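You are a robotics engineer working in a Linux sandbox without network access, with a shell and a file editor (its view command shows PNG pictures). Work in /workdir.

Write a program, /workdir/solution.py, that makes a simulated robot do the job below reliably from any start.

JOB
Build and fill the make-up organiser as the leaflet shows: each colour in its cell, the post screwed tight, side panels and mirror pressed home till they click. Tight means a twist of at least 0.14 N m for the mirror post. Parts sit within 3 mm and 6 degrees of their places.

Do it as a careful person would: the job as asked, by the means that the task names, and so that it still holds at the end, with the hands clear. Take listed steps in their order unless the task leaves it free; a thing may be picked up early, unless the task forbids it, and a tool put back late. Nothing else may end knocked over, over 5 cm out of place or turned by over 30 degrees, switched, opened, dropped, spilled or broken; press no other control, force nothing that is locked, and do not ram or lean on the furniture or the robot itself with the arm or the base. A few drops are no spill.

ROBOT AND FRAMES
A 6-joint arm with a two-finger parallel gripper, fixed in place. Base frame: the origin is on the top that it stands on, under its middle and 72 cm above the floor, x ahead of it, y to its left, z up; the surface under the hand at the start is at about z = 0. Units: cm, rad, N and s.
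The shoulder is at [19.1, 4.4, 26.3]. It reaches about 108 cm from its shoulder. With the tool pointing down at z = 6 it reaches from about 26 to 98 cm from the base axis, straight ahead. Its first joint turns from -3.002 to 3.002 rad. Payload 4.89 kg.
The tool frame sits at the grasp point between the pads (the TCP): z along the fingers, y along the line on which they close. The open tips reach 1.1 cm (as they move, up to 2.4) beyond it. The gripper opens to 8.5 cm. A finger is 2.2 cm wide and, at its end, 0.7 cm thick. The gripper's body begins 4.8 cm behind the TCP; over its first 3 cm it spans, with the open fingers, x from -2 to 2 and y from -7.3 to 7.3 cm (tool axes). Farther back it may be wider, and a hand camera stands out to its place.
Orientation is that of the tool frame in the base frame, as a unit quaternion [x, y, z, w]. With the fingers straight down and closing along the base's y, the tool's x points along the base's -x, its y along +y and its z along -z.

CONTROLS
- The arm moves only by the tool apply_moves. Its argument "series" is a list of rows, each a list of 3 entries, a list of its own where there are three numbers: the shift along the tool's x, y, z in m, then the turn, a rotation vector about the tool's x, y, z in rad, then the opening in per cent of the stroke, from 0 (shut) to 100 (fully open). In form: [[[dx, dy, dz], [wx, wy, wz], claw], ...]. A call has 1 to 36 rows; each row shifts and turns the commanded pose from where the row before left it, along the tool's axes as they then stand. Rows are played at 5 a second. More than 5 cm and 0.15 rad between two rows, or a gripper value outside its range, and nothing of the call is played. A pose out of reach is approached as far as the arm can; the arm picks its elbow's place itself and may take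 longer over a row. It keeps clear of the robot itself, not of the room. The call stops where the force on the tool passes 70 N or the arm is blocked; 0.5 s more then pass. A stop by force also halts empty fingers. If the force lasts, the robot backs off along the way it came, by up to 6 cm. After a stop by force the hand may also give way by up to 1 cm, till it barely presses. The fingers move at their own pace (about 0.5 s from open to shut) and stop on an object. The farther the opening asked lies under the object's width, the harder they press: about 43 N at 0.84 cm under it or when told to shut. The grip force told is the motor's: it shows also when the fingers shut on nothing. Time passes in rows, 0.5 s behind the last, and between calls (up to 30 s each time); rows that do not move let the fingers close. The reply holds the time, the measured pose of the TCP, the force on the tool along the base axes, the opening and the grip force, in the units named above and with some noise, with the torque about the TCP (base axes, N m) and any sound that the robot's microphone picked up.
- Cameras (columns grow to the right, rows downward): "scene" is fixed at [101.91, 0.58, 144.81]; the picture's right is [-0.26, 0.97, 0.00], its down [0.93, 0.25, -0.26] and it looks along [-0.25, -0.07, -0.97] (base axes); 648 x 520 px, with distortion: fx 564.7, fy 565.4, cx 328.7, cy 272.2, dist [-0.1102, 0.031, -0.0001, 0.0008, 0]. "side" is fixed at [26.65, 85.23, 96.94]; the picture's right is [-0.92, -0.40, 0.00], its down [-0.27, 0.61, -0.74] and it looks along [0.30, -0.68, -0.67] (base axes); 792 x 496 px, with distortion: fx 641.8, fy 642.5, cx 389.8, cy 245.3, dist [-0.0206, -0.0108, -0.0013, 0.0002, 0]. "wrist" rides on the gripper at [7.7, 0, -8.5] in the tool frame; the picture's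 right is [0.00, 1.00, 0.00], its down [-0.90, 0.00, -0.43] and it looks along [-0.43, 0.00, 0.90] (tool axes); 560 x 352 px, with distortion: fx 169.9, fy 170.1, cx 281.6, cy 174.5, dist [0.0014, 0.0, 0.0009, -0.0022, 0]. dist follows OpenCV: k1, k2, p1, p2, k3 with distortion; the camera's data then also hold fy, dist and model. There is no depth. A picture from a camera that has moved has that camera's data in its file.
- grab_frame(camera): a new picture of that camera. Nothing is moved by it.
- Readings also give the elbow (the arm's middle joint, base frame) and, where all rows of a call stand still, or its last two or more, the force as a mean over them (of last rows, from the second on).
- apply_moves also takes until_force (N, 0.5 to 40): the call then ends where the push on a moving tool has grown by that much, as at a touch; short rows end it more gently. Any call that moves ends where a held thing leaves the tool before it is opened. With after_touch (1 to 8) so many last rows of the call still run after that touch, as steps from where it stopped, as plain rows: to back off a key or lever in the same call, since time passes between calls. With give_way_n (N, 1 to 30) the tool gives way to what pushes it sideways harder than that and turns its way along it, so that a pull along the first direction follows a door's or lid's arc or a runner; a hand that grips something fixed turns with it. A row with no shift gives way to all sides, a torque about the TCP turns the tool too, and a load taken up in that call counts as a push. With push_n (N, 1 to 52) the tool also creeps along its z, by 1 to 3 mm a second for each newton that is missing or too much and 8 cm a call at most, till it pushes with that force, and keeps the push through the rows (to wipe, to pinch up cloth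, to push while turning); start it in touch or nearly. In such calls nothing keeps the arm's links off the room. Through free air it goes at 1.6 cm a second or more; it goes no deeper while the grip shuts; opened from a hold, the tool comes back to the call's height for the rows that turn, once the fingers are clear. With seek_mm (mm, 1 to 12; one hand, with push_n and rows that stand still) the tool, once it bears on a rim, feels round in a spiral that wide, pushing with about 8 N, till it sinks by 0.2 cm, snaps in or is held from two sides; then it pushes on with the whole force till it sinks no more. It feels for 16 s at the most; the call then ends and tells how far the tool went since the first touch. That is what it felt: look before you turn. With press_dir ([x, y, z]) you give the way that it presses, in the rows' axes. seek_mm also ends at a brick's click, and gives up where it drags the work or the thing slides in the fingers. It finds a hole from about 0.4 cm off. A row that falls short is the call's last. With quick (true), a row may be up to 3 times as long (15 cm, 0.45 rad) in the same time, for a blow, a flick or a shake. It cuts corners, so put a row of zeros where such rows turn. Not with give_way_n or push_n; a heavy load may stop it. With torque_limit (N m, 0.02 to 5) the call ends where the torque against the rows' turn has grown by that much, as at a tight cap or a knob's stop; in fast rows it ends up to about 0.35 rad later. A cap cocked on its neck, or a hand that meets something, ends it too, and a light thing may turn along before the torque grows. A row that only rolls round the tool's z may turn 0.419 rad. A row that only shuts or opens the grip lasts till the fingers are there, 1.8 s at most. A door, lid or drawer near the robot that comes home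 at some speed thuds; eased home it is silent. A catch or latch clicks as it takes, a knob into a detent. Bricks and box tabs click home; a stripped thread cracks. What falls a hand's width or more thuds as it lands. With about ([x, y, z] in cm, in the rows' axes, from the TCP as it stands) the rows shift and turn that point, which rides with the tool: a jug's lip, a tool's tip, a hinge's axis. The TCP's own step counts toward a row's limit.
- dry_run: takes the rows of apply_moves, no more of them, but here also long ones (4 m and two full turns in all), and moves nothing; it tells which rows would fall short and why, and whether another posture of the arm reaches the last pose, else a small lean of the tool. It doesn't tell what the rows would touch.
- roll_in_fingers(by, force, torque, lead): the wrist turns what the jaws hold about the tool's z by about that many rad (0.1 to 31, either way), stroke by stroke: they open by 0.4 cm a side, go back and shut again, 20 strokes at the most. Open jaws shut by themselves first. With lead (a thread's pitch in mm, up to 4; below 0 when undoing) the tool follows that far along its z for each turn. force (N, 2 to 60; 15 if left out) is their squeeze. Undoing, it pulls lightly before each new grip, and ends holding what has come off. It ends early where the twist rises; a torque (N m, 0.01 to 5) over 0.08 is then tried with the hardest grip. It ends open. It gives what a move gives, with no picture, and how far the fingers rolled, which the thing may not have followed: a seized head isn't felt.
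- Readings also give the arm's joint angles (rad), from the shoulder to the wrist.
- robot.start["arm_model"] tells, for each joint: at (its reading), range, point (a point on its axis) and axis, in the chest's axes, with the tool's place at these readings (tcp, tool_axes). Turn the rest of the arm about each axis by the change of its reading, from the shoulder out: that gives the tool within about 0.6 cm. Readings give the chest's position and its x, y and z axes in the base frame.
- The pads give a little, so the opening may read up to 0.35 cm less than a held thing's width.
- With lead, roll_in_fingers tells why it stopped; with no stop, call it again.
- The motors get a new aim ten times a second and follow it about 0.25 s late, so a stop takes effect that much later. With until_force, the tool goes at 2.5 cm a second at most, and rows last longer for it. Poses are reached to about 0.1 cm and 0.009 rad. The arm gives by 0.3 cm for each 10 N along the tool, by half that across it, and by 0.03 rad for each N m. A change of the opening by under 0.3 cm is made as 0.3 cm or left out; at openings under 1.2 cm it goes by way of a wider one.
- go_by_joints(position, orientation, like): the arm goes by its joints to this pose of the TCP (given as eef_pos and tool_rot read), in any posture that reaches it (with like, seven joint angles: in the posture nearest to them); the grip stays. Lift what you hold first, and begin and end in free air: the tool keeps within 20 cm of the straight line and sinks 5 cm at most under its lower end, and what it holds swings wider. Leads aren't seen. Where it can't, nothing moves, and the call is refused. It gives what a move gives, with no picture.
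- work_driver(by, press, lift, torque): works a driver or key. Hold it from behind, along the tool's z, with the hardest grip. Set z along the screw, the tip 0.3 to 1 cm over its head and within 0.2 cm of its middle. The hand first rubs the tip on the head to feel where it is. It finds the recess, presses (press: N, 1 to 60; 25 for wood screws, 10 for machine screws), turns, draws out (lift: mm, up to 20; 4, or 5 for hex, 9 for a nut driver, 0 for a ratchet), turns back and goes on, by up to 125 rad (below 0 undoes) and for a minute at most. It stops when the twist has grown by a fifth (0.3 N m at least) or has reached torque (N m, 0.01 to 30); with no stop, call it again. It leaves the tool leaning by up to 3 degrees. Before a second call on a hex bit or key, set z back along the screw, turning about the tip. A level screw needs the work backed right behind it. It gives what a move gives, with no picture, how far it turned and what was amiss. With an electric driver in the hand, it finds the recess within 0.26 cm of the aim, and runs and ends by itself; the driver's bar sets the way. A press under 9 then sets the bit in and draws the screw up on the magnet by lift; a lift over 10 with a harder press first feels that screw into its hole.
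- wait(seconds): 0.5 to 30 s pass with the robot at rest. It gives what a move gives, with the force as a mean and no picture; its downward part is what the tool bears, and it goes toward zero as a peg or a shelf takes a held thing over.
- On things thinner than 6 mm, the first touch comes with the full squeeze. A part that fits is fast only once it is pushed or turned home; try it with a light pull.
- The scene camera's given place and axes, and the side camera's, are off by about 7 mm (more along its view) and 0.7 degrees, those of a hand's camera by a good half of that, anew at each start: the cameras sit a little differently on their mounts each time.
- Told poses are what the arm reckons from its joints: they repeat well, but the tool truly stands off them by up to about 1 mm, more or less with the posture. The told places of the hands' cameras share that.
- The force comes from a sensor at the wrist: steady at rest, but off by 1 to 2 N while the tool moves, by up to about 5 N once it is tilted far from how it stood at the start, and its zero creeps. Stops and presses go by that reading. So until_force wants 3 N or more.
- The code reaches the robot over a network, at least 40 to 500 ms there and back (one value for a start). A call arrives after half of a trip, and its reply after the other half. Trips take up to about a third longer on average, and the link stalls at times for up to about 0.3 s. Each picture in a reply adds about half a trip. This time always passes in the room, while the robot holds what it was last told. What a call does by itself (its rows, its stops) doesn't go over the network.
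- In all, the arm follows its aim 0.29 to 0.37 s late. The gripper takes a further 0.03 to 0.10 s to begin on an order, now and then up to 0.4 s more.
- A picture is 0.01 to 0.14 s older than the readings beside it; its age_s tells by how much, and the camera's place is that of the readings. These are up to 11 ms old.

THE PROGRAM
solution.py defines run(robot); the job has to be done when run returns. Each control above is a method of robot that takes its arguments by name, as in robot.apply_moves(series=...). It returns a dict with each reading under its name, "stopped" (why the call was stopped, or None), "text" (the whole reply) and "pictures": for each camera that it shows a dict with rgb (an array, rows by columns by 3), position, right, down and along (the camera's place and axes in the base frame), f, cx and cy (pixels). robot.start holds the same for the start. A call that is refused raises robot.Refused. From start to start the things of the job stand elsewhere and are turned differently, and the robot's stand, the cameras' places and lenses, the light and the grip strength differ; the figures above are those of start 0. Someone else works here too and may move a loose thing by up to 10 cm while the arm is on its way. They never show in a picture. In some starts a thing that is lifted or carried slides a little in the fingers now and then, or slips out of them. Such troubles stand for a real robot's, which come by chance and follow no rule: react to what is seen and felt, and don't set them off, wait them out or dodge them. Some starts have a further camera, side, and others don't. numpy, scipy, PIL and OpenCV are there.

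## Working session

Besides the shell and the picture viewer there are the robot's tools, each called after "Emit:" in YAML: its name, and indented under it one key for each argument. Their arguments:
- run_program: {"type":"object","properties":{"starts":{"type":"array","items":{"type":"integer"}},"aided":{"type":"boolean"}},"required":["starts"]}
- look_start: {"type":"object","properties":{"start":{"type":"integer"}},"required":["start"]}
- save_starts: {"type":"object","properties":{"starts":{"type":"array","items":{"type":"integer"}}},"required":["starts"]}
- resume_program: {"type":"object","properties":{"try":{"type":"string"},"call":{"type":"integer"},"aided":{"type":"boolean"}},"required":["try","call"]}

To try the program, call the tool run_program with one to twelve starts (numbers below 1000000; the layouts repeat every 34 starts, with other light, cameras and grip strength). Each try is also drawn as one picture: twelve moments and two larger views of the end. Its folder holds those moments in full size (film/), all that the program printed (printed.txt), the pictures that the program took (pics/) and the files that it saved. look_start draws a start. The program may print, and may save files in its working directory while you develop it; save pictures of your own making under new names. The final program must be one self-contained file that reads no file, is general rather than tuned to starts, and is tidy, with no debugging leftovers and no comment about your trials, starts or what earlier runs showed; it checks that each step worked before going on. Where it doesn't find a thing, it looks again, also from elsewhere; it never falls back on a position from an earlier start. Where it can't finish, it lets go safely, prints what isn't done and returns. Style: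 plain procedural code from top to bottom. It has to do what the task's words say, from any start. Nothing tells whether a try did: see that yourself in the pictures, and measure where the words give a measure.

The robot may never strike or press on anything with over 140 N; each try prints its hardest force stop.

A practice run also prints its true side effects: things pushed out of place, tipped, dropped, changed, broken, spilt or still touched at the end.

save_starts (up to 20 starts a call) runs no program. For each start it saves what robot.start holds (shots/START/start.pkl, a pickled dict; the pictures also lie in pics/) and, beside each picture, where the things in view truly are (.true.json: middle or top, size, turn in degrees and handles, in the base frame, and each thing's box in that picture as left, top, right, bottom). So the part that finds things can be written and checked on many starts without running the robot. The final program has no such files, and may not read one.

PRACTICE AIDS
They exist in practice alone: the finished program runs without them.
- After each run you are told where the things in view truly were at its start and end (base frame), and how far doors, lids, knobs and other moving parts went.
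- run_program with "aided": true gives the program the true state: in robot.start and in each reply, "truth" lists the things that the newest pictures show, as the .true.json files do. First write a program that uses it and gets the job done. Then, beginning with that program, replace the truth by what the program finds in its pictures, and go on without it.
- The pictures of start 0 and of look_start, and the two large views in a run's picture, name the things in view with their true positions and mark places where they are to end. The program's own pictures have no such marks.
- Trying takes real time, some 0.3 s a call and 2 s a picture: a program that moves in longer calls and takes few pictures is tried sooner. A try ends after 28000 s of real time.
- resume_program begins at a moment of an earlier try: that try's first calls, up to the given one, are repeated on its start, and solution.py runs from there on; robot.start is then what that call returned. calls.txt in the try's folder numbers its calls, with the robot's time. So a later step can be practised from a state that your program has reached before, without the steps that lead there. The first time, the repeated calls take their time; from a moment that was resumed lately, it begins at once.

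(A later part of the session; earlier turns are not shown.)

```bash
cd /workdir/dev; wc -l src/*.py; cat src/80_handle.py
```

```text
  186 src/10_geometry.py
   84 src/20_parts.py
  149 src/30_arm.py
  139 src/40_vision.py
  295 src/45_search.py
  142 src/50_plan.py
  135 src/55_grips.py
   99 src/60_survey.py
  110 src/70_choose.py
   99 src/75_watch.py
  298 src/80_handle.py
 1736 total


# ---------------------------------------------------------------------------------------------
# Taking, fitting and leaving a part

NUDGES = 0.13 * np.array([(0, 0), (1, 0), (-1, 0), (0, 1), (0, -1), (2, 0), (-2, 0)])      # along the pads, and across
BEYOND = 0.15                                # how far past its place a part is aimed, so that it surely gets there
TIGHT = 0.2                                  # the twist for the post, in N m


def take(job, part, choice):
    """Looks at the part from behind the chosen grip and takes it, unless it turns out to lie otherwise."""
    behind, beside = lookouts(job, choice.pose @ choice.hand)
    job.opening, part.pose = STROKE, choice.pose
    travel(job, beside)
    views = [look(job)]
    move(job, behind)
    views.append(look(job))
    centre = place_of(part.pose, part.middle)
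    look_around(job, views, part, centre)
    if not spot(job, views, part, centre, 6) or missing(job, views[1:], part):
        raise Setback('it does not show where it was')
    if np.any(misplacement(part, part.pose, choice.pose) > (1.5, 0.3)):
        return None
    choice = plan(job, part)
    if choice is None:
        return None
    goal = choice.pose @ choice.hand
    job.grip, job.opening = choice.grip, choice.grip.opening
    if norm(twist(inv(behind) @ goal)[3:]) > 0.35:
        travel(job, goal @ frame(-7 * Z))
    move(job, goal @ frame(-5 * Z), 1.5)
    if feel(job, goal, 6) > 0.3:
        job.grip.cost += 0.3
        move(job, job.aim @ frame(-6 * Z), 1)
        raise Setback('the fingers met something on their way')
    miss = twist(inv(job.tool) @ goal)
    set_fingers(job, 0)
    if abs(job.width - job.grip.width) > min(0.45, 0.6 * job.grip.width):
        job.grip.cost += 0.3
        withdraw(job, max(job.width, job.grip.width) + TAKING, 6)
        raise Setback('the fingers did not close on it as they should')
    job.held, job.hold = part, frame(miss[:3] * (1, 0, 1), miss[3:] * Y) @ inv(choice.hand)
    job.taken_at, job.clicked = choice.pose, False
    return choice


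def withdraw(job, opening, far):
    """Opens the fingers and draws them back."""
    if job.held:
        follow(job, [job.tool])
        job.held.pose, job.held = job.tool @ job.hold, None
    set_fingers(job, opening)
    if far:
        move(job, job.aim @ frame(-far * Z), 1.2)


def set_down(job, goal):
    """Lowers the held part to the goal till it stands, shifting it a little if it meets a rim, and leaves it there."""
    tool, closing = goal @ inv(job.hold), (goal @ inv(job.hold))[:3, 1]
    travel(job, raised(tool, 2.5))
    for nudge in NUDGES[:5] @ [np.cross(closing, Z), closing]:
        move(job, frame(nudge + 1.8 * Z) @ tool, 1)
        if feel(job, frame(nudge - 0.8 * Z) @ tool, 4, 0.2) < 1.2:
            break
    withdraw(job, job.grip.width + LEAVING, 7)


def put_aside(job):
    """Sets the held part down at a spare place, or else where it was taken."""
    part = job.held
    goals = spare_poses(job, part, UPRIGHT)
    cost, goal = easiest_put(job, part, inv(job.hold), job.grip.width, goals, 2 * Z) if len(goals) else (np.inf, None)
    set_down(job, goal if cost < np.inf else job.taken_at)


def drag(job, part):
    """Presses the shut fingertips on a part that they cannot get round, and draws it to where they can."""
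    points, others, start = apply(part.pose, part.points), obstacles(job, part), part.pose
    top = points[(points[:, 2] - 0.5 * norm((points - points.mean(0))[:, :2], axis=1)).argmax()]
    tools = frame(top + 0.3 * Z) @ spin(np.arange(8) * np.pi / 4)[:, None] @ DOWN @ frame(turn=np.outer((0, 0.4, 0.7), Y))
    tools, drags = (tools @ frame(-tip_length(0) * Z)).reshape(-1, 4, 4), []
    for shift in np.concatenate([far * circle(1, 0.5) for far in (3, 6, 9)]):
        swept = points + np.linspace(0.3 * Z, shift + 0.3 * Z, 12)[:, None]
        if abs(place_of(inv(job.layout), top + shift)[1]) < 15 and solid_gaps(swept, others).min() > 0:
            costs = tool_costs(job, tools, [(way, 0, 0, others) for way in (0 * Z, shift / 2, shift, 4 * Z)])
            part.pose = levelled(part, frame(shift) @ start, others)
            ease = min([way.cost for way in takes(job, part, part.fitting + part.moving)] + [3])
            drags.append((costs.min() + ease + job.dice.random() / 2, shift, tools[costs.argmin()]))
    part.pose, part.known = start, False
    cost, shift, tool = min(drags, key=lambda trial: trial[0], default=(np.inf, None, None))
    if cost == np.inf:
        raise Setback('there is no way to take it')
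    job.opening = 0
    travel(job, raised(tool, 3))
    feel(job, raised(tool, -1.5), 6, 0.2)
    feel(job, frame(shift) @ job.aim, 15, 0.5)
    move(job, raised(job.aim, 4), 1)


def press_home(job):
    """Presses the held part down, harder step by step, till it clicks. Returns whether it is fast."""
    start = job.aim
    for depth in np.arange(0.25, 2.5, 0.25):
        if job.clicked or (force(job) - job.unloaded)[2] > 48:
            break
        follow(job, [raised(start, -depth)] * 2)
    if not job.clicked:
        follow(job, [raised(start, 0.6)] * 3)
        job.clicked = job.clicked or (force(job) - job.unloaded)[2] < -3.5
    follow(job, [start])
    return job.clicked


def insert(job, part, goal):
    """Feels the held part into its place. Whenever it meets the rim, it is shifted a little, first as the rim pushes it."""
    seat, hover = inv(job.base.pose) @ goal, -part.way * (part.entry + 2.2)
    closing = (seat @ inv(job.hold))[:3, 1]
    sideways = np.array([np.cross(closing, part.way), closing])

    def tool_at(shift):
        return job.base.pose @ frame(shift) @ seat @ inv(job.hold)

    travel(job, tool_at(hover + 0.5 * Z))
    for tries, nudge in enumerate(NUDGES, 1):
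        move(job, tool_at(hover), 1)
        if not follow_base(job, [look(job)]) and not follow_base(job, views_of(job, job.base.pose[:3, 3], 30)):
            raise Setback('the base does not show clearly')
        if norm((tool_at(hover) - job.aim)[:3, 3]) > 1:
            travel(job, tool_at(hover))
        move(job, tool_at(nudge @ sideways + hover), 1)
        short = feel(job, tool_at(nudge @ sideways + BEYOND * part.way), 8 if part.way[2] else 3.5, 0.25) - BEYOND
        if tries == 1:
            sideways[sideways @ job.base.pose[:3, :3].T @ (force(job) - job.unloaded) < 0] *= -1
        in_place, has_slid = short < part.leeway, short > part.entry + 0.4
        if part.fastening == 'click' and (job.clicked or in_place or has_slid or tries == len(NUDGES)):
            in_place = press_home(job)
        if in_place:
            return short
        move(job, frame(job.base.pose[:3, :3] @ (hover + (short - has_slid) * part.way)) @ job.aim, 0.5)
        if has_slid:
            break
    raise Setback('it does not go in')


def screw_tight(job, part):
    """Screws the held post down till it is tight."""
    part.pose, job.held = job.base.pose @ part.home, None
    for _ in range(4):
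        read(job, job.robot.roll_in_fingers(by=16, force=20, torque=TIGHT, lead=1))
        job.aim, job.opening = job.tool, job.width
        if 'rose to the torque' in str(job.reply['stopped']):
            return
    withdraw(job, job.grip.width + LEAVING, 7)
    raise Setback('it does not get tight')


def push_shut(job, drawer):
    """Pushes the drawer home by its knob, with the edges of the shut fingers. Returns how far out it stays."""
    pushes = frame((0, -5.7, 1.4)) @ spin([QUARTER, -QUARTER])[:, None] @ DOWN @ frame(turn=np.outer([0, 0.2, -0.2], Y))
    pushes = (job.base.pose @ drawer.home @ pushes @ frame(-tip_length(0) * Z)).reshape(-1, 4, 4)
    out = -job.base.pose[:3, 1]
    far = np.clip((drawer.pose - job.base.pose @ drawer.home)[:3, 3] @ out, 0, 4) + 0.8
    costs = tool_costs(job, pushes, [(out * shift, 0, 0, obstacles(job, drawer)) for shift in (0, far)])
    if costs.min() == np.inf:
        raise Setback('there is no room to push it shut')
    job.opening, push = 0, pushes[costs.argmin()]
    travel(job, frame(out * far + 3 * Z) @ push)
    if feel(job, frame(out * far) @ push, 5) > 0.5:
        raise Setback('the fingers met something on their way')
    short = feel(job, frame(-BEYOND * out) @ push, 4, 0.2) - BEYOND
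    drawer.pose = frame(short * out) @ job.base.pose @ drawer.home
    move(job, frame(out + Z) @ job.aim, 0.5)
    return short


def check(job, part, felt_home):
    """Looks whether the part that the fingers have just left is at home."""
    behind, beside = lookouts(job, job.aim)
    move(job, behind, 1.5)
    set_fingers(job, STROKE)
    views = [look(job)]
    move(job, beside)
    views.append(look(job))
    follow_base(job, views)
    others = standing(job, part)
    part.pose = slid(views, part, job.base.pose @ part.home, others, (0.2, 0.15))[0]
    shows = felt_home and at_home(job, part) and merit(job, views, part, part.pose, others) > FOUND
    part.done = (shows or spot(job, views, part, part.pose[:3, 3], 6)) and at_home(job, part)
    if not part.done:
        raise Setback('it does not sit in its place')


# ---------------------------------------------------------------------------------------------
# The job

def entered(job, part):
    """Whether the part stands in its place, if not yet pressed or screwed down."""
    homes = raised(job.base.pose @ part.home, np.arange(0, part.leeway, 0.1))
    return any(np.all(misplacement(part, part.pose, home) < (0.3, 0.11)) for home in homes)


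def advance(job, part):
    """Brings the part one step on: to a better rest, or home."""
    if not part.known and not locate(job, part):
        raise Setback('it is nowhere to be seen')
    off, angle = misplacement(part, part.pose, job.base.pose @ part.home)
    if part.fastening in (None, 'slide') and at_home(job, part):
        part.done = True
        return
    if part.fastening == 'slide' and off < 3.5 and angle < 0.12:
        return check(job, part, push_shut(job, part) < 0.15)
    choice = plan(job, part)
    if choice is None:
        return drag(job, part)
    choice = take(job, part, choice)
    if choice is None:
        return
    if part.fastening in ('click', 'screw') and choice.final and entered(job, part):
        short = feel(job, raised(job.aim, -0.6), 8, 0.2)
        if part.fastening == 'click' and not press_home(job):
            raise Setback('it does not click')
    else:
        move(job, raised(job.aim, 2.5), 0.6)
        if not choice.final:
            return set_down(job, choice.goal)
        short = insert(job, part, choice.goal)
    if part.fastening == 'screw':
        screw_tight(job, part)
    if part.fastening in ('click', 'screw'):
        withdraw(job, job.grip.width + LEAVING, 0)
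        part.pose, part.done = job.base.pose @ part.home, True
        return move(job, job.aim @ frame(-6 * Z), 1.2)
    withdraw(job, job.grip.width + LEAVING, 5 * (part.fastening == 'slide'))
    check(job, part, push_shut(job, part) < 0.15 if part.fastening == 'slide' else short < 0.3)


def clear_hand(job):
    """Sets down what the fingers hold, and lifts them out of the way."""
    if job.held:
        put_aside(job)
    if job.aim[2, 3] < CRUISE:
        move(job, posture(job.arm, hoisted(job, job.aim, CRUISE)[None])[0][0], 2)


def install(job, part):
    """Gets the part home, starting afresh after each setback."""
    upset = False
    for _ in range(10):
        try:
            if upset:
                clear_hand(job)
            advance(job, part)
            upset = False
        except Setback as trouble:
            print(f'{part.name}: {trouble}')
            upset, part.known = True, False
        if part.done:
            return
    raise Setback(f'the {part.name} does not get into its place')


def let_go(job):
    """Ends with the hand empty and clear, as gently as can be."""
    try:
        clear_hand(job)
    except Setback:
        if job.held:
            feel(job, raised(job.aim, -job.aim[2, 3]), 4)
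            withdraw(job, job.grip.width + LEAVING, 7)


def build(job):
    calibrate(job)
    survey(job)
    for part in job.parts:
        if not part.known:
            locate(job, part)
    for _ in range(3):
        for part in job.parts:
            if not part.done:
                install(job, part)
        views = views_of(job, place_of(job.base.pose, FLOOR * Z), 27)
        follow_base(job, views)
        review(job, views, [part for part in job.parts if part.fastening in (None, 'slide')])
        if all(part.done for part in job.parts):
            return


def run(robot):
    job = new_job(robot)
    for step in (build, let_go):
        try:
            step(job)
        except (Setback, robot.Refused) as trouble:
            print(f'Cannot go on: {trouble}')
    undone = [part.name for part in job.parts if not part.done]
    print('Not done: ' + ', '.join(undone) if undone else 'The organiser is built and filled.')
```

```bash
cd /workdir/dev; cat src/20_parts.py src/30_arm.py
```

```text
# ---------------------------------------------------------------------------------------------
# The kit. A part's frame lies under the middle of its foot, with z up and x along its length.

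FLOOR = 1.4                                  # top of the base plate
TRAY = np.array([-8.1, -1.9, FLOOR])         # middle of the tray's floor
TRAY_RIM = 3.6
STAND = np.array([3.4, -2.6, FLOOR])         # middle of the floor between the side panels
PANEL_FOOT = 0.6                             # bottom of the side panels' slots
ROOF = PANEL_FOOT + 4.8                      # the side panels' shoulders
RING = np.array([11.5, -2.6, FLOOR])
STUD = np.array([-8.1, 4.6, FLOOR])
BOARD = 0.86                                 # thickness of the boards that the kit is laid out on
ROWS = (('red', 'pink', 'orange'), ('blue', 'teal', 'yellow'))      # back row, front row
ACROSS = QUARTER * X                         # turns a rod to lie along y


def holder(seat, size, slot):
    """A slotted block on a board, in which a flat part stands ready."""
    middle, turn = np.split(twist(raised(seat, 0.55)), 2)
    return [box(middle, (*size, 1.1), 'board', turn), box(middle, (*np.add(slot, 0.2), 1.1), None, turn, False)]


BASE_SHAPES = [
    box((0, 0, 0.7), (29.6, 13.4, 1.4), 'wood'),
    box(TRAY + 1.1 * Z, (12.4, 8.6, 2.2), 'wood'), box(TRAY + 1.1 * Z, (11, 7.2, 2.2)),
    box(TRAY + 1.1 * Z, (11.7, 0.5, 2.2)),
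    *[box(TRAY + (x, 0, 1.1), (0.5, 7.9, 2.2)) for x in (-1.9, 1.9)],
    *[box(STAND + (x, 0, -0.4), (0.7, 5.9, 0.8)) for x in (-3.2, 3.2)],
    box(STAND + (0, 3.06, 0.575), (5.1, 0.5, 1.15), 'wood'),
    rod(RING + 0.3 * Z, 5.8, 0.6, 'wood'), rod(RING + 0.3 * Z, 5.1, 0.6),
    rod(STUD + 0.575 * Z, 0.6, 1.15, 'brass'),
    box((7, 4.15, 1.85), (13.2, 3.5, 0.9), 'purple', sharp=False)]
LONG_SEAT, SHORT_SEATS = frame((0, 10.5, BOARD)), frame([(8.5, 3, BOARD), (-8.5, 3, BOARD)], QUARTER * Z)
SIDE_SEATS = frame([(-9.04, 0, BOARD), (-4.03, 0, BOARD)], QUARTER * Z)
POST_SEAT, MIRROR_SEAT = frame([(-8.55, 10, BOARD), (5, 9.95, BOARD)])
LEFT_BOARD_SHAPES = [
    box((0, 0, BOARD / 2), (23.9, 27.9, BOARD), 'board'),
    *holder(LONG_SEAT, (13.1, 1.83), (11.7, 0.5)),
    *holder(SHORT_SEATS[0], (9.27, 1.83), (7.9, 0.5)), *holder(SHORT_SEATS[1], (9.27, 1.83), (7.9, 0.5))]
RIGHT_BOARD_SHAPES = [
    box((0, 0, BOARD / 2), (23.9, 27.9, BOARD), 'board'),
    *holder(SIDE_SEATS[0], (7.25, 2.05), (5.9, 0.7)), *holder(SIDE_SEATS[1], (7.25, 2.05), (5.9, 0.7)),
    *[box((x, -9.6, BOARD + 0.38), (0.75, 3.6, 0.76), 'board') for x in (-8.36, -3.75)]]
LEAFLET_SHAPES = [box((0, 27.4, 13.2), (48, 3, 33), 'white', -0.53 * X), box((0, 38, 9), (48, 20, 18), 'white')]
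ROBOT_STAND_SHAPES = [box((0, -5.8, 5.5), (30.5, 34.4, 11), 'white'), rod((6, 0, 12), 10, 24, 'white'),
                      rod((-9.5, -17.5, 50), 7, 100, 'white')]
UNSEEN_SHAPES = [box((0, 0, 3.5), (130, 50, 7), 'wood'), *[box((x, 0, 6), (48, 50, 12), 'wood') for x in (-41, 41)]]
LONG_SHAPES = [box((0, 0, 1.5), (11.6, 0.4, 3), 'white'), *[box((x, 0, 2.225), (0.6, 0.4, 1.55)) for x in (-1.9, 1.9)]]
SHORT_SHAPES = [box((0, 0, 1.5), (7.8, 0.4, 3), 'sage'), box((0, 0, 0.775), (0.55, 0.4, 1.55), turn=np.pi * X)]
SIDE_SHAPES = [box((0, 0, 2.4), (5.8, 0.6, 4.8), 'wood'), box((0, 0, 5.3), (2.4, 0.6, 1), 'wood')]
TOP_SHAPES = [box((0, 0, 0.4), (8.8, 5.8, 0.8), 'wood'), *[box((x, 0, 0.4), (0.75, 2.55, 0.8)) for x in (-3.2, 3.2)],
              rod((0, 0, 1.1), 4.8, 0.6, 'wood'), rod((0, 0, 1.1), 4.25, 0.6)]
DRAWER_SHAPES = [box((0, 0, 1.84), (5.52, 5.52, 3.68), 'sage'), box((0, 0, 2), (5.05, 5.05, 3.4)),
                 rod((0, -3.1, 2), 0.6, 0.8, 'brass', ACROSS), rod((0, -4.03, 2), 1.45, 1.06, 'brass', ACROSS)]
CUP_SHAPES = [rod((0, 0, 3.6), 4.8, 7.2, 'white'), rod((0, 0, 3.8), 4.1, 6.8)]
DISH_SHAPES = [rod((0, 0, 0.95), 4, 1.9, 'rose'), rod((0, 0, 1.15), 3.25, 1.5), rod((0, 0, 1.5), 0.6, 2.2, 'rose')]
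POST_SHAPES = [rod((0, 0, 0.675), 2.15, 1.35, 'brass'), rod((0, 0, 4.5), 1.15, 6.4, 'brass'),
               rod((0, 0, 8.6), 2.4, 1.8, 'brass'), rod((0, 0, 10.1), 0.55, 1.2, 'brass')]
MIRROR_SHAPES = [rod((0, 0, 1), 1.6, 2, 'brass'), rod((0, 0, 6.55), 9.1, 1, 'brass', ACROSS),
                 rod((0, -0.48, 6.55), 8.27, 0.04, 'glass', ACROSS)]


def bottle_shapes(colour):
    return [rod((0, 0, 1.58), 3, 3.16, colour), rod((0, 0, 3.25), 2.3, 0.4, colour, sharp=False),
            rod((0, 0, 5.18), 1.48, 3.5, 'white')]


def new_thing(name, shapes, turns=1, rests=(np.eye(4),), heights=(0, 0), pose=None, **more):
    """Something to be seen and kept clear of; its pose is None till it is found.

    It looks the same in so many turns about its z. rests are the tilts in which it may be found,
    heights the range in which its lowest point may lie.
    """
    coarse = 1 if max(shape.half.max() for shape in shapes) < 15 else 8
    points, normals, paints = skin(shapes, 0.6 * coarse)
    edges = creases(shapes, 0.25 * coarse)
    low, high = edges[0].min(0), edges[0].max(0)
    return Record(name=name, shapes=shapes, edges=edges, points=points, normals=normals, paints=paints,
                  middle=(low + high) / 2, half=(high - low) / 2, pose=pose, merit=0.0,
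                  rests=rests, heights=heights,
                  radius=norm(edges[0] - (low + high) / 2, axis=1).max() + 0.1,
                  turns=spin(np.arange(turns) * 2 * np.pi / turns), **more)


# ---------------------------------------------------------------------------------------------
# The arm

STROKE = 8.5
MOST_ELBOW, MOST_WRIST = 2.75, 2.4           # bent farther, the arm meets itself
LEAST_WRIST = 0.3                            # any straighter, the wrist locks
DOWN = frame(turn=np.pi * Y)


def read(job, reply):
    job.reply = reply
    job.tool = frame(reply['eef_pos'], Rotation.from_quat(reply['tool_rot']).as_rotvec())
    job.joints = np.array(reply['joint angles'])[job.arm.used]
    job.width = reply['grip_width']
    job.clicked = job.clicked or 'snap' in str(reply.get('heard'))


def arm_model(start):
    model = start['arm_model']
    used = norm(model['axis'], axis=1) > 0.5
    chest = frame(start['chest position'])
    chest[:3, :3] = np.transpose(start['chest axes'])
    tool = frame(model['tcp'], Rotation.from_matrix(np.transpose(model['tool_axes'])).as_rotvec())
    limits = np.array(model['range'])[used].T
    limits[1, 2], limits[:, 4] = MOST_ELBOW, (LEAST_WRIST, MOST_WRIST)
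    return Record(used=used, at=np.array(model['at'])[used], limits=limits,
                  points=apply(chest, model['point'])[used], tool=chest @ tool,
                  axes=unit(np.array(model['axis'])[used] @ chest[:3, :3].T))


def posture(arm, joints):
    """The tool's pose and each joint's point and axis, for a stack of joint angles."""
    link, points, axes = np.eye(4), [], []
    for k, (point, axis) in enumerate(zip(arm.points, arm.axes)):
        link = link @ frame(point, np.outer(joints[:, k] - arm.at[k], axis)) @ frame(-point)
        points.append(place_of(link, point))
        axes.append(link[:, :3, :3] @ axis)
    return link @ arm.tool, np.stack(points, 1), np.stack(axes, 1)


def solve_joints(arm, tools):
    """Joint angles, elbow up, for a stack of tool poses, and which of the poses are within reach."""
    joints = np.tile([0, 0.5, 1.5, 2.2, QUARTER, 0], (len(tools), 1))
    wrists = place_of(tools, -24 * Z) - arm.points[0]
    joints[:, 0] = np.arctan2(wrists[:, 1], wrists[:, 0]) - 0.25
    joints[:, 5] = twist(inv(posture(arm, joints)[0]) @ tools)[:, 5]
    for _ in range(14):
        reached, points, axes = posture(arm, joints)
        miss = np.hstack([(tools - reached)[:, :3, 3] / 30, twist(tools @ inv(reached))[:, 3:]])
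        slopes = np.concatenate([np.cross(axes, reached[:, None, :3, 3] - points) / 30, axes], 2)
        step = np.linalg.solve(slopes @ slopes.transpose(0, 2, 1) + 1e-4 * np.eye(6), slopes @ miss[..., None])[..., 0]
        joints += step / np.maximum(1, np.abs(step).max(1, keepdims=True) / 0.5)
        joints[:, 2] = np.maximum(joints[:, 2], 0.1)
    joints[:, 5] = (joints[:, 5] + np.pi) % (2 * np.pi) - np.pi
    inside = ((joints > arm.limits[0] + 0.03) & (joints < arm.limits[1] - 0.03)).all(1)
    return joints, inside & (norm(miss, axis=1) < 1e-3)


def tip_length(width):
    """How far the fingertips reach beyond the grasp point at this opening."""
    return np.sqrt(5.75 ** 2 - (width / 2 - 0.55) ** 2) - 3.3


def hand_balls(width):
    """The gripper and its camera as balls (x, y, z, radius) in the tool's frame."""
    half, tip = width / 2, tip_length(width)
    finger = [(x, half + 0.35, tip - 0.35 - 0.6 * k, 0.35) for x in (-0.78, -0.26, 0.26, 0.78) for k in range(6)]
    finger += [(x, half + 0.85, tip - 1.2 - 0.8 * k, 0.57) for x in (-0.45, 0.45) for k in range(4)]
    finger += [(x, half + 0.75, tip - 4.45, 0.65) for x in (-1.35, -0.45, 0.45, 1.35)]
    for x in (-0.7, 0.7):
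        finger += [(x, half + 1.5, tip - 4.3, 0.8), (x, half + 2.4, tip - 5.1, 0.85)]
        finger += list(np.linspace((x, half + 2.4, tip - 5.1, 1), (x, 5.6 + half / 7, -6.4 - half / 2, 1), 4)[1:])
        finger += list(np.linspace((x, half + 0.75, tip - 4.45, 1), (x, 1.3, -7.7, 1.3), 4)[1:])
    body = [(x, y, -8.1, 2) for x in (-1.5, 1.5) for y in (-2, 0, 2)] + [(0, 0, z, 4.2) for z in (-12, -15.5, -19)]
    return np.vstack([finger, np.array(finger) * (1, -1, 1, 1), body, (4.5, 0, -12, 2.5), (8.2, 0, -10, 3)])


def arm_balls(arm, joints):
    """The wrist, forearm and upper arm as balls in the robot's frame, for a stack of joint angles."""
    tools, points, axes = posture(arm, joints)
    upper = points[:, 2] + 14 * axes[:, 2]
    links = ((place_of(tools, -24.2 * Z), points[:, 4], 5.8, 3), (points[:, 4], points[:, 3] + 2 * axes[:, 3], 6, 3),
             (points[:, 3], points[:, 2], 5, 8), (upper, points[:, 1], 7, 7))
    return np.concatenate([np.insert(np.linspace(one, other, count, axis=1), 3, radius, axis=2)
                           for one, other, radius, count in links], 1)


def placed(balls, tools):
    centres = apply(tools, balls[:, :3])
    return np.concatenate([centres, 0 * centres[..., :1] + balls[:, 3:]], -1)


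def follow(job, poses, **options):
    """Plays the poses as rows. Returns whether they ended early, at the touch that was asked for."""
    for first in range(0, len(poses), 36):
        some = np.array(poses[first:first + 36])
        steps = twist(inv(np.concatenate([job.aim[None], some[:-1]])) @ some)
        rows = [[(step[:3] / 100).tolist(), step[3:].tolist(), 100 * job.opening / STROKE] for step in steps]
        read(job, job.robot.apply_moves(series=rows, **options))
        trouble = job.reply['stopped'] or ('out of reach' in job.reply['text'] and 'out of reach')
        job.aim = job.tool if trouble else some[-1]
        if job.held and job.width < job.grip.width / 2:
            job.held.pose, job.held = job.tool @ job.hold, None
            raise Setback('it slipped out of the fingers')
        if trouble and 'as much as was asked' in trouble:
            return True
        if trouble:
            raise Setback(trouble)
    return False


def line(start, goal, step):
    """Poses along the straight way to the goal, at most step apart."""
    move = twist(inv(start) @ goal)
    count = int(max(norm(move[:3]) / step, norm(move[3:]) / 0.14)) + 1
    moves = np.outer(np.arange(1, count + 1) / count, move)
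    return start @ frame(moves[:, :3], moves[:, 3:])


def move(job, goal, step=3.0):
    """Goes straight to the goal, and makes up for an aim that has drifted."""
    follow(job, [*line(job.aim, goal, step), goal])
    miss = twist(inv(goal) @ job.tool)
    if norm(miss[:3]) > 0.15 or norm(miss[3:]) > 0.015:
        job.aim = job.tool
        follow(job, line(job.aim, goal, step))


def force(job):
    return np.array(job.reply['contact_force'])


def feel(job, goal, limit, step=0.3):
    """Goes straight towards the goal till it meets this force, and stays in touch. Returns how far short it is."""
    way, job.unloaded = unit((goal - job.aim)[:3, 3]), force(job)
    if follow(job, [job.aim, *line(job.aim, goal, step)], until_force=limit):
        job.aim = frame(((job.tool - goal)[:3, 3] @ way) * way) @ goal
        for _ in range(5):
            if (job.unloaded - force(job)) @ way > 0.4 * limit or (goal - job.aim)[:3, 3] @ way < 0.05:
                break
            follow(job, [frame(0.15 * way) @ job.aim] * 2)
    return (goal - job.tool)[:3, 3] @ way


def set_fingers(job, opening):
    job.opening = float(np.clip(opening, 0, STROKE))
    follow(job, [job.aim])
```

```bash
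cd /workdir/dev; cat src/10_geometry.py src/40_vision.py
```

```text
"""Builds and fills the make-up organiser.

Lengths are in cm and angles in rad. A pose is a 4 x 4 matrix; unless said otherwise it is given in
the robot's frame. The organiser's own frame lies under the middle of its base, with x along the
base from the tray to the cup's ring and y towards the back.
"""
from types import SimpleNamespace as Record

import cv2
import numpy as np
from numpy.linalg import inv, norm
from scipy.spatial.transform import Rotation

X, Y, Z = np.eye(3)
QUARTER = np.pi / 2


class Setback(Exception):
    """A step has gone wrong in a way that may be put right."""


# ---------------------------------------------------------------------------------------------
# Poses and solids

def frame(place=(0, 0, 0), turn=(0, 0, 0)):
    """The pose (or stack of poses) with this place and rotation vector."""
    place, turn = np.broadcast_arrays(np.array(place, float), np.array(turn, float))
    pose = np.zeros(place.shape[:-1] + (4, 4))
    pose[..., :3, :3] = Rotation.from_rotvec(turn.reshape(-1, 3)).as_matrix().reshape(turn.shape + (3,))
    pose[..., :3, 3] = place
    pose[..., 3, 3] = 1
    return pose


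def spin(angles):
    """Turns about z."""
    return frame(turn=np.multiply.outer(angles, Z))


def raised(pose, height):
    return frame(np.multiply.outer(height, Z)) @ pose


def twist(pose):
    """Place and rotation vector of a pose, as six numbers."""
    return np.concatenate([pose[..., :3, 3], Rotation.from_matrix(pose[..., :3, :3]).as_rotvec()], -1)


def apply(pose, points):
    return np.asarray(points, float) @ np.swapaxes(pose[..., :3, :3], -1, -2) + pose[..., None, :3, 3]


def place_of(pose, point=(0, 0, 0)):
    return pose[..., :3, :3] @ np.array(point, float) + pose[..., :3, 3]


def unit(vectors):
    return vectors / (norm(vectors, axis=-1, keepdims=True) + 1e-12)


def box(middle, size, paint=None, turn=(0, 0, 0), sharp=True):
    """A block of this paint. Without paint it is a hole, open towards its z, in the shapes listed before it."""
    return Record(pose=frame(middle, turn), half=np.array(size, float) / 2, round=False, paint=paint, sharp=sharp)


def rod(middle, width, length, paint=None, turn=(0, 0, 0), sharp=True):
    shape = box(middle, (width, width, length), paint, turn, sharp)
    shape.round = True
    return shape


def shape_distance(shape, points):
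    """How far points lie outside one shape; negative within it."""
    local = (points - shape.pose[:3, 3]) @ shape.pose[:3, :3]
    over = np.abs(local) - shape.half
    if shape.round:
        over[..., 0] = np.hypot(local[..., 0], local[..., 1]) - shape.half[0]
        over[..., 1] = -np.inf
    if not shape.paint:
        over[..., 2] = -local[..., 2] - shape.half[2]
    return norm(np.maximum(over, 0), axis=-1) + np.minimum(over.max(-1), 0)


def distance(shapes, points):
    """How far points lie outside the solid that the shapes make up."""
    gap = np.full(points.shape[:-1], np.inf)
    for shape in shapes:
        own = shape_distance(shape, points)
        gap = np.minimum(gap, own) if shape.paint else np.maximum(gap, -own)
    return gap


def first_hit(shapes, eye, rays):
    """The distance at which each ray from the eye meets the solid."""
    near, far = [], []
    for shape in shapes:
        start = (eye - shape.pose[:3, 3]) @ shape.pose[:3, :3]
        way = rays @ shape.pose[:3, :3] + 1e-12
        one, other = (-shape.half - start) / way, (shape.half - start) / way
        low, high = np.minimum(one, other), np.maximum(one, other)
        if shape.round:
            flat = way[:, 0] ** 2 + way[:, 1] ** 2
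            middle = -(way[:, :2] @ start[:2]) / flat
            square = middle ** 2 - (start[:2] @ start[:2] - shape.half[0] ** 2) / flat
            root = np.sign(square) * np.sqrt(np.abs(square))
            low[:, :2], high[:, :2] = (middle - root)[:, None], (middle + root)[:, None]
        near.append(low.max(1))
        far.append(high.min(1))
    trials = np.array([a if shape.paint else b for shape, a, b in zip(shapes, near, far)]) + 1e-3
    filled = np.zeros(trials.shape, bool)
    for shape, a, b in zip(shapes, near, far):
        filled[(trials > a) & (trials < b)] = bool(shape.paint)
    return np.where(filled & (trials > 0), trials, np.inf).min(0)


def spread(half, step):
    count = max(2, round(2 * half / step))
    return ((np.arange(count) + 0.5) / count * 2 - 1) * half


def circle(radius, step):
    angles = spread(np.pi, min(step / radius, 0.4))
    return np.stack([np.cos(angles), np.sin(angles), 0 * angles], 1)


def creases(shapes, step):
    """Points on the solid's outer edges, with the edges' directions."""
    points, ways = [], []
    for shape in shapes:
        half = shape.half
        if shape.round:
            out = circle(half[0], step)
            edges = [(out * half[0] + end * half[2] * Z, out, Z) for end in (-1, 1)]
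        else:
            edges = [(np.outer(spread(half @ along, step), along) + half * (a * one + b * other), one, other)
                     for along, one, other in ((X, Y, Z), (Y, Z, X), (Z, X, Y)) for a in (-1, 1) for b in (-1, 1)]
        for edge, one, other in edges:
            filled = sum(distance(shapes, apply(shape.pose, edge + 0.02 * (a * one + b * other))) < 0
                         for a in (-1, 1) for b in (-1, 1))
            outer = (filled == 1) & shape.sharp
            points.append(apply(shape.pose, edge)[outer])
            ways.append((np.cross(one, other) + 0 * edge)[outer] @ shape.pose[:3, :3].T)
    return np.concatenate(points), np.concatenate(ways)


def outlines(shapes, eye, step):
    """Points on the lines along which the eye grazes the solid's rods, with the lines' directions."""
    points, ways = [np.zeros((0, 3))], [np.zeros((0, 3))]
    for shape in shapes:
        x, y, _ = (eye - shape.pose[:3, 3]) @ shape.pose[:3, :3]
        if shape.round and shape.paint and shape.sharp and np.hypot(x, y) > 1.2 * shape.half[0]:
            for side in (-1, 1):
                angle = np.arctan2(y, x) + side * np.arccos(shape.half[0] / np.hypot(x, y))
                out = np.array([np.cos(angle), np.sin(angle), 0])
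                line = np.outer(spread(shape.half[2], step), Z) + out * shape.half[0]
                inner, outer = (distance(shapes, apply(shape.pose, line + k * out)) for k in (-0.02, 0.02))
                line = apply(shape.pose, line + 0.005 * out)[(inner < 0) & (outer > 0)]
                points.append(line)
                ways.append(0 * line + shape.pose[:3, 2])
    return np.concatenate(points), np.concatenate(ways)


def skin(shapes, step):
    """Points on the solid's faces, with their outward normals and their paints."""
    points, normals, paints = [], [], []
    for shape in shapes:
        half = shape.half
        faces = []
        for out, one, other in ((Z, X, Y),) if shape.round else ((Z, X, Y), (X, Y, Z), (Y, Z, X)):
            face = np.array([a * one + b * other
                             for a in spread(half @ one, step) for b in spread(half @ other, step)])
            faces += [(face + end * half * out, 0 * face + end * out) for end in (-1, 1)]
        if shape.round:
            out = circle(half[0], step)
            faces += [(out * half[0] + z * Z, out) for z in spread(half[2], step)]
            faces += [(out * (half[0] - 0.15) + end * half[2] * Z, 0 * out + end * Z) for end in (-1, 1)]
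        for face, out in faces:
            face, out = apply(shape.pose, face), out @ shape.pose[:3, :3].T * (1 if shape.paint else -1)
            bare = (distance(shapes, face - 0.01 * out) < 0) & (distance(shapes, face + 0.01 * out) > 0)
            points.append(face[bare])
            normals.append(out[bare])
    points, normals = np.concatenate(points), np.concatenate(normals)
    paints = np.empty(len(points), object)
    for shape in shapes:
        paints[shape_distance(shape, points - 0.01 * normals) < 0] = shape.paint
    return points, normals, paints


# ---------------------------------------------------------------------------------------------
# Pictures, and fitting a thing's edges to them

def new_view(job, camera, picture):
    """A picture with its camera's pose, and the distance at which the robot blocks each pixel."""
    told = frame(picture['position'])
    told[:3, :3] = Rotation.from_matrix(np.transpose([picture[k] for k in ('right', 'down', 'along')])).as_matrix()
    view = Record(camera=camera, told=told, pose=told @ job.mounts[camera], lens=np.array(picture['dist'], float),
                  focal=np.array([picture['f'], picture['fy']]), centre=np.array([picture['cx'], picture['cy']]),
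                  soft=cv2.GaussianBlur(picture['rgb'].astype(np.float32), (0, 0), 0.6), edges={})
    view.tints = np.log(view.soft + 8) @ np.array([[1, 0, 1 / 3], [-1, -1, 1 / 3], [0, 1, 1 / 3]], np.float32)
    view.glare = np.clip((cv2.dilate(view.soft.max(2), None) - 225) / 25, 0, 1)
    height, width = view.soft.shape[:2]
    pixels = np.mgrid[1:width + 1:3, 1:height + 1:3].T.astype(float)
    flat = cv2.undistortPoints(((pixels - view.centre) / view.focal).reshape(-1, 1, 2), np.eye(3), view.lens)
    rays = unit(np.insert(flat[:, 0], 2, 1, axis=1)) @ view.pose[:3, :3].T
    balls = placed(hand_balls(job.width), job.tool)
    balls = balls[:-5] if camera == 'wrist' else np.vstack([balls, arm_balls(job.arm, job.joints[None])[0]])
    blocked = np.full(len(rays), 1e3, np.float32)
    for way, radius in zip(balls[:, :3] - view.pose[:3, 3], balls[:, 3]):
        along = rays @ way
        hits = (along > 0) & (way @ way - along ** 2 < (radius + 0.01 * along) ** 2)
        blocked[hits] = np.minimum(blocked[hits], along[hits] - radius / 2)
    view.blocked = blocked.reshape(pixels.shape[:2]).repeat(3, 0).repeat(3, 1)
    return view


def look(job, camera='wrist'):
    return new_view(job, camera, job.robot.grab_frame(camera=camera)['pictures'][camera])


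def project(view, points):
    local = (points - view.pose[:3, 3]) @ view.pose[:3, :3]
    depth = np.maximum(local[..., 2], 0.1)
    x, y = local[..., 0] / depth, local[..., 1] / depth
    k1, k2, p1, p2, k3 = view.lens
    square = np.minimum(x * x + y * y, 6)
    radial = 1 + square * (k1 + square * (k2 + square * k3))
    return np.stack([x * radial + 2 * p1 * x * y + p2 * (square + 2 * x * x),
                     y * radial + 2 * p2 * x * y + p1 * (square + 2 * y * y)], -1) * view.focal + view.centre


def pixels_per_cm(view, point):
    return view.focal[0] / norm(point - view.pose[:3, 3])


def at_pixels(image, pixels):
    column, row = np.moveaxis(np.clip(pixels + 0.5, 0, np.array(image.shape[1::-1]) - 1).astype(int), -1, 0)
    return image[row, column]


def in_sight(view, points, solids):
    """Which points lie in the picture, hidden neither by the robot nor by a (thing, pose) of solids."""
    eye = view.pose[:3, 3]
    pixels = project(view, points)
    far, rays = norm(points - eye, axis=-1), unit(points - eye)
    seen = ((pixels > 4) & (pixels < np.array(view.soft.shape[1::-1]) - 5)).all(-1)
    seen &= far < at_pixels(view.blocked, pixels)
    for thing, pose in solids:
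        near = seen & (norm(np.cross(rays, place_of(pose, thing.middle) - eye), axis=1) < thing.radius)
        if near.any():
            seen[near] = first_hit(thing.shapes, place_of(inv(pose), eye), rays[near] @ pose[:3, :3]) > far[near] - 0.2
    return seen


def seen_edges(view, thing, pose, others):
    """The thing's edge points that the view shows: in its own frame, as pixels, and their normals there."""
    grazed = outlines(thing.shapes, place_of(inv(pose), view.pose[:3, 3]), 0.25)
    points, ways = (np.concatenate(pair) for pair in zip(thing.edges, grazed))
    pixels = project(view, apply(pose, points))
    along = project(view, apply(pose, points + 0.1 * ways)) - pixels
    seen = in_sight(view, apply(pose, points), [(thing, pose)] + others) & (norm(along, axis=1) > 0.08)
    return points[seen], pixels[seen], unit(along[seen]) @ [[0, 1], [-1, 0]]


def find_steps(view, pixels, normals, reach):
    """How far along each normal the colour changes most, and how clear that step is (0 to 1)."""
    shifts = np.arange(-reach - 1, reach + 1.01, 0.5)
    probes = pixels[:, None] + shifts[:, None] * normals[:, None]
    beside = (normals @ [[0, -1], [1, 0]])[:, None]
    colours = sum(cv2.remap(view.soft, (probes + k * beside).astype(np.float32), None, cv2.INTER_CUBIC,
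                            borderMode=cv2.BORDER_REPLICATE) for k in (-1, 0, 1)) / 3
    slopes = norm(colours[:, 2:] - colours[:, :-2], axis=2)
    peaks = (slopes[:, 1:-1] >= slopes[:, :-2]) & (slopes[:, 1:-1] > slopes[:, 2:])
    best = (peaks * slopes[:, 1:-1] * np.exp(-0.85 * (shifts[2:-2] / reach) ** 2)).argmax(1)
    each = np.arange(len(pixels))
    before, top, after = (slopes[each, best + k] for k in (0, 1, 2))
    offsets = shifts[best + 2] + 0.25 * np.clip((before - after) / np.minimum(before - 2 * top + after, -1e-6), -2, 2)
    contrast = top / (colours[each, best + 2].mean(1) + 30)
    return offsets, np.clip((contrast - 0.04) / 0.12, 0, 1) * peaks[each, best]


def fit(views, thing, pose, slack, reaches, others=(), pivot=None, mount=None):
    """Moves the pose till the thing's edges lie on those in the views.

    slack says how far it may be off along and about the pivot's axes (its own, if none is given),
    reaches how far edges are looked for in each round. A camera's mount, if given, is corrected
    along with it. Returns the pose and the share of the edges in sight that were matched.
    """
    first = pivot = pose if pivot is None else pivot
    offset, share = inv(pivot) @ pose, 0.0
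    stiffness = 1 / np.concatenate([slack, [1, 1, 1, 0.05, 0.05, 0.05]]) ** 2
    for reach in reaches:
        found = []
        for view in views:
            points, pixels, normals = seen_edges(view, thing, pose, list(others))
            if len(points):
                world = apply(pose, points)
                scale = pixels_per_cm(view, world.mean(0))
                span = int(np.clip(reach * scale + 0.5, 2, 12))
                offsets, weights = find_steps(view, pixels, normals, span)
                pulls = np.stack([((project(view, world + 0.01 * axis) - pixels) * normals).sum(1) / 0.01
                                  for axis in (X, Y, Z)], 1)
                own, seen = pulls @ pivot[:3, :3], -pulls @ view.pose[:3, :3] * (mount is not None)
                slopes = np.hstack([own, np.cross(apply(offset, points), own),
                                    seen, np.cross(apply(inv(view.pose), world), seen)])
                found.append((slopes, offsets, weights, 0 * weights + span / 4,
                              0.6 + 0.03 * scale + 0.4 * at_pixels(view.glare, pixels)))
        if not found:
            return pose, 0.0
        slopes, offsets, weights, scatter, leeway = (np.concatenate(column) for column in zip(*found))
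        drift = np.concatenate([twist(inv(first) @ pivot), np.zeros(6)])
        step = np.zeros(12)
        for tolerance in np.outer([2, 1.4, 1, 1, 1], scatter):
            trust = weights / (1 + ((offsets - slopes @ step) / tolerance) ** 2) ** 2
            step = np.linalg.solve(slopes.T @ (slopes * trust[:, None]) + np.diag(stiffness),
                                   slopes.T @ (offsets * trust) - stiffness * drift)
        pivot = pivot @ frame(step[:3], step[3:6])
        pose = pivot @ offset
        facing = unit(slopes[:, :3] @ pivot[:3, :3].T)[:, :2]
        matched = facing.T @ (facing * (weights * (np.abs(offsets - slopes @ step) < leeway))[:, None])
        share = np.sqrt(max(np.linalg.det(matched), 0) / np.linalg.det(facing.T @ facing + 3 * np.eye(2)))
        if mount is not None:
            mount[:] = mount @ frame(step[6:9], step[9:])
            for view in views:
                view.pose = view.told @ mount
    return pose, share
```

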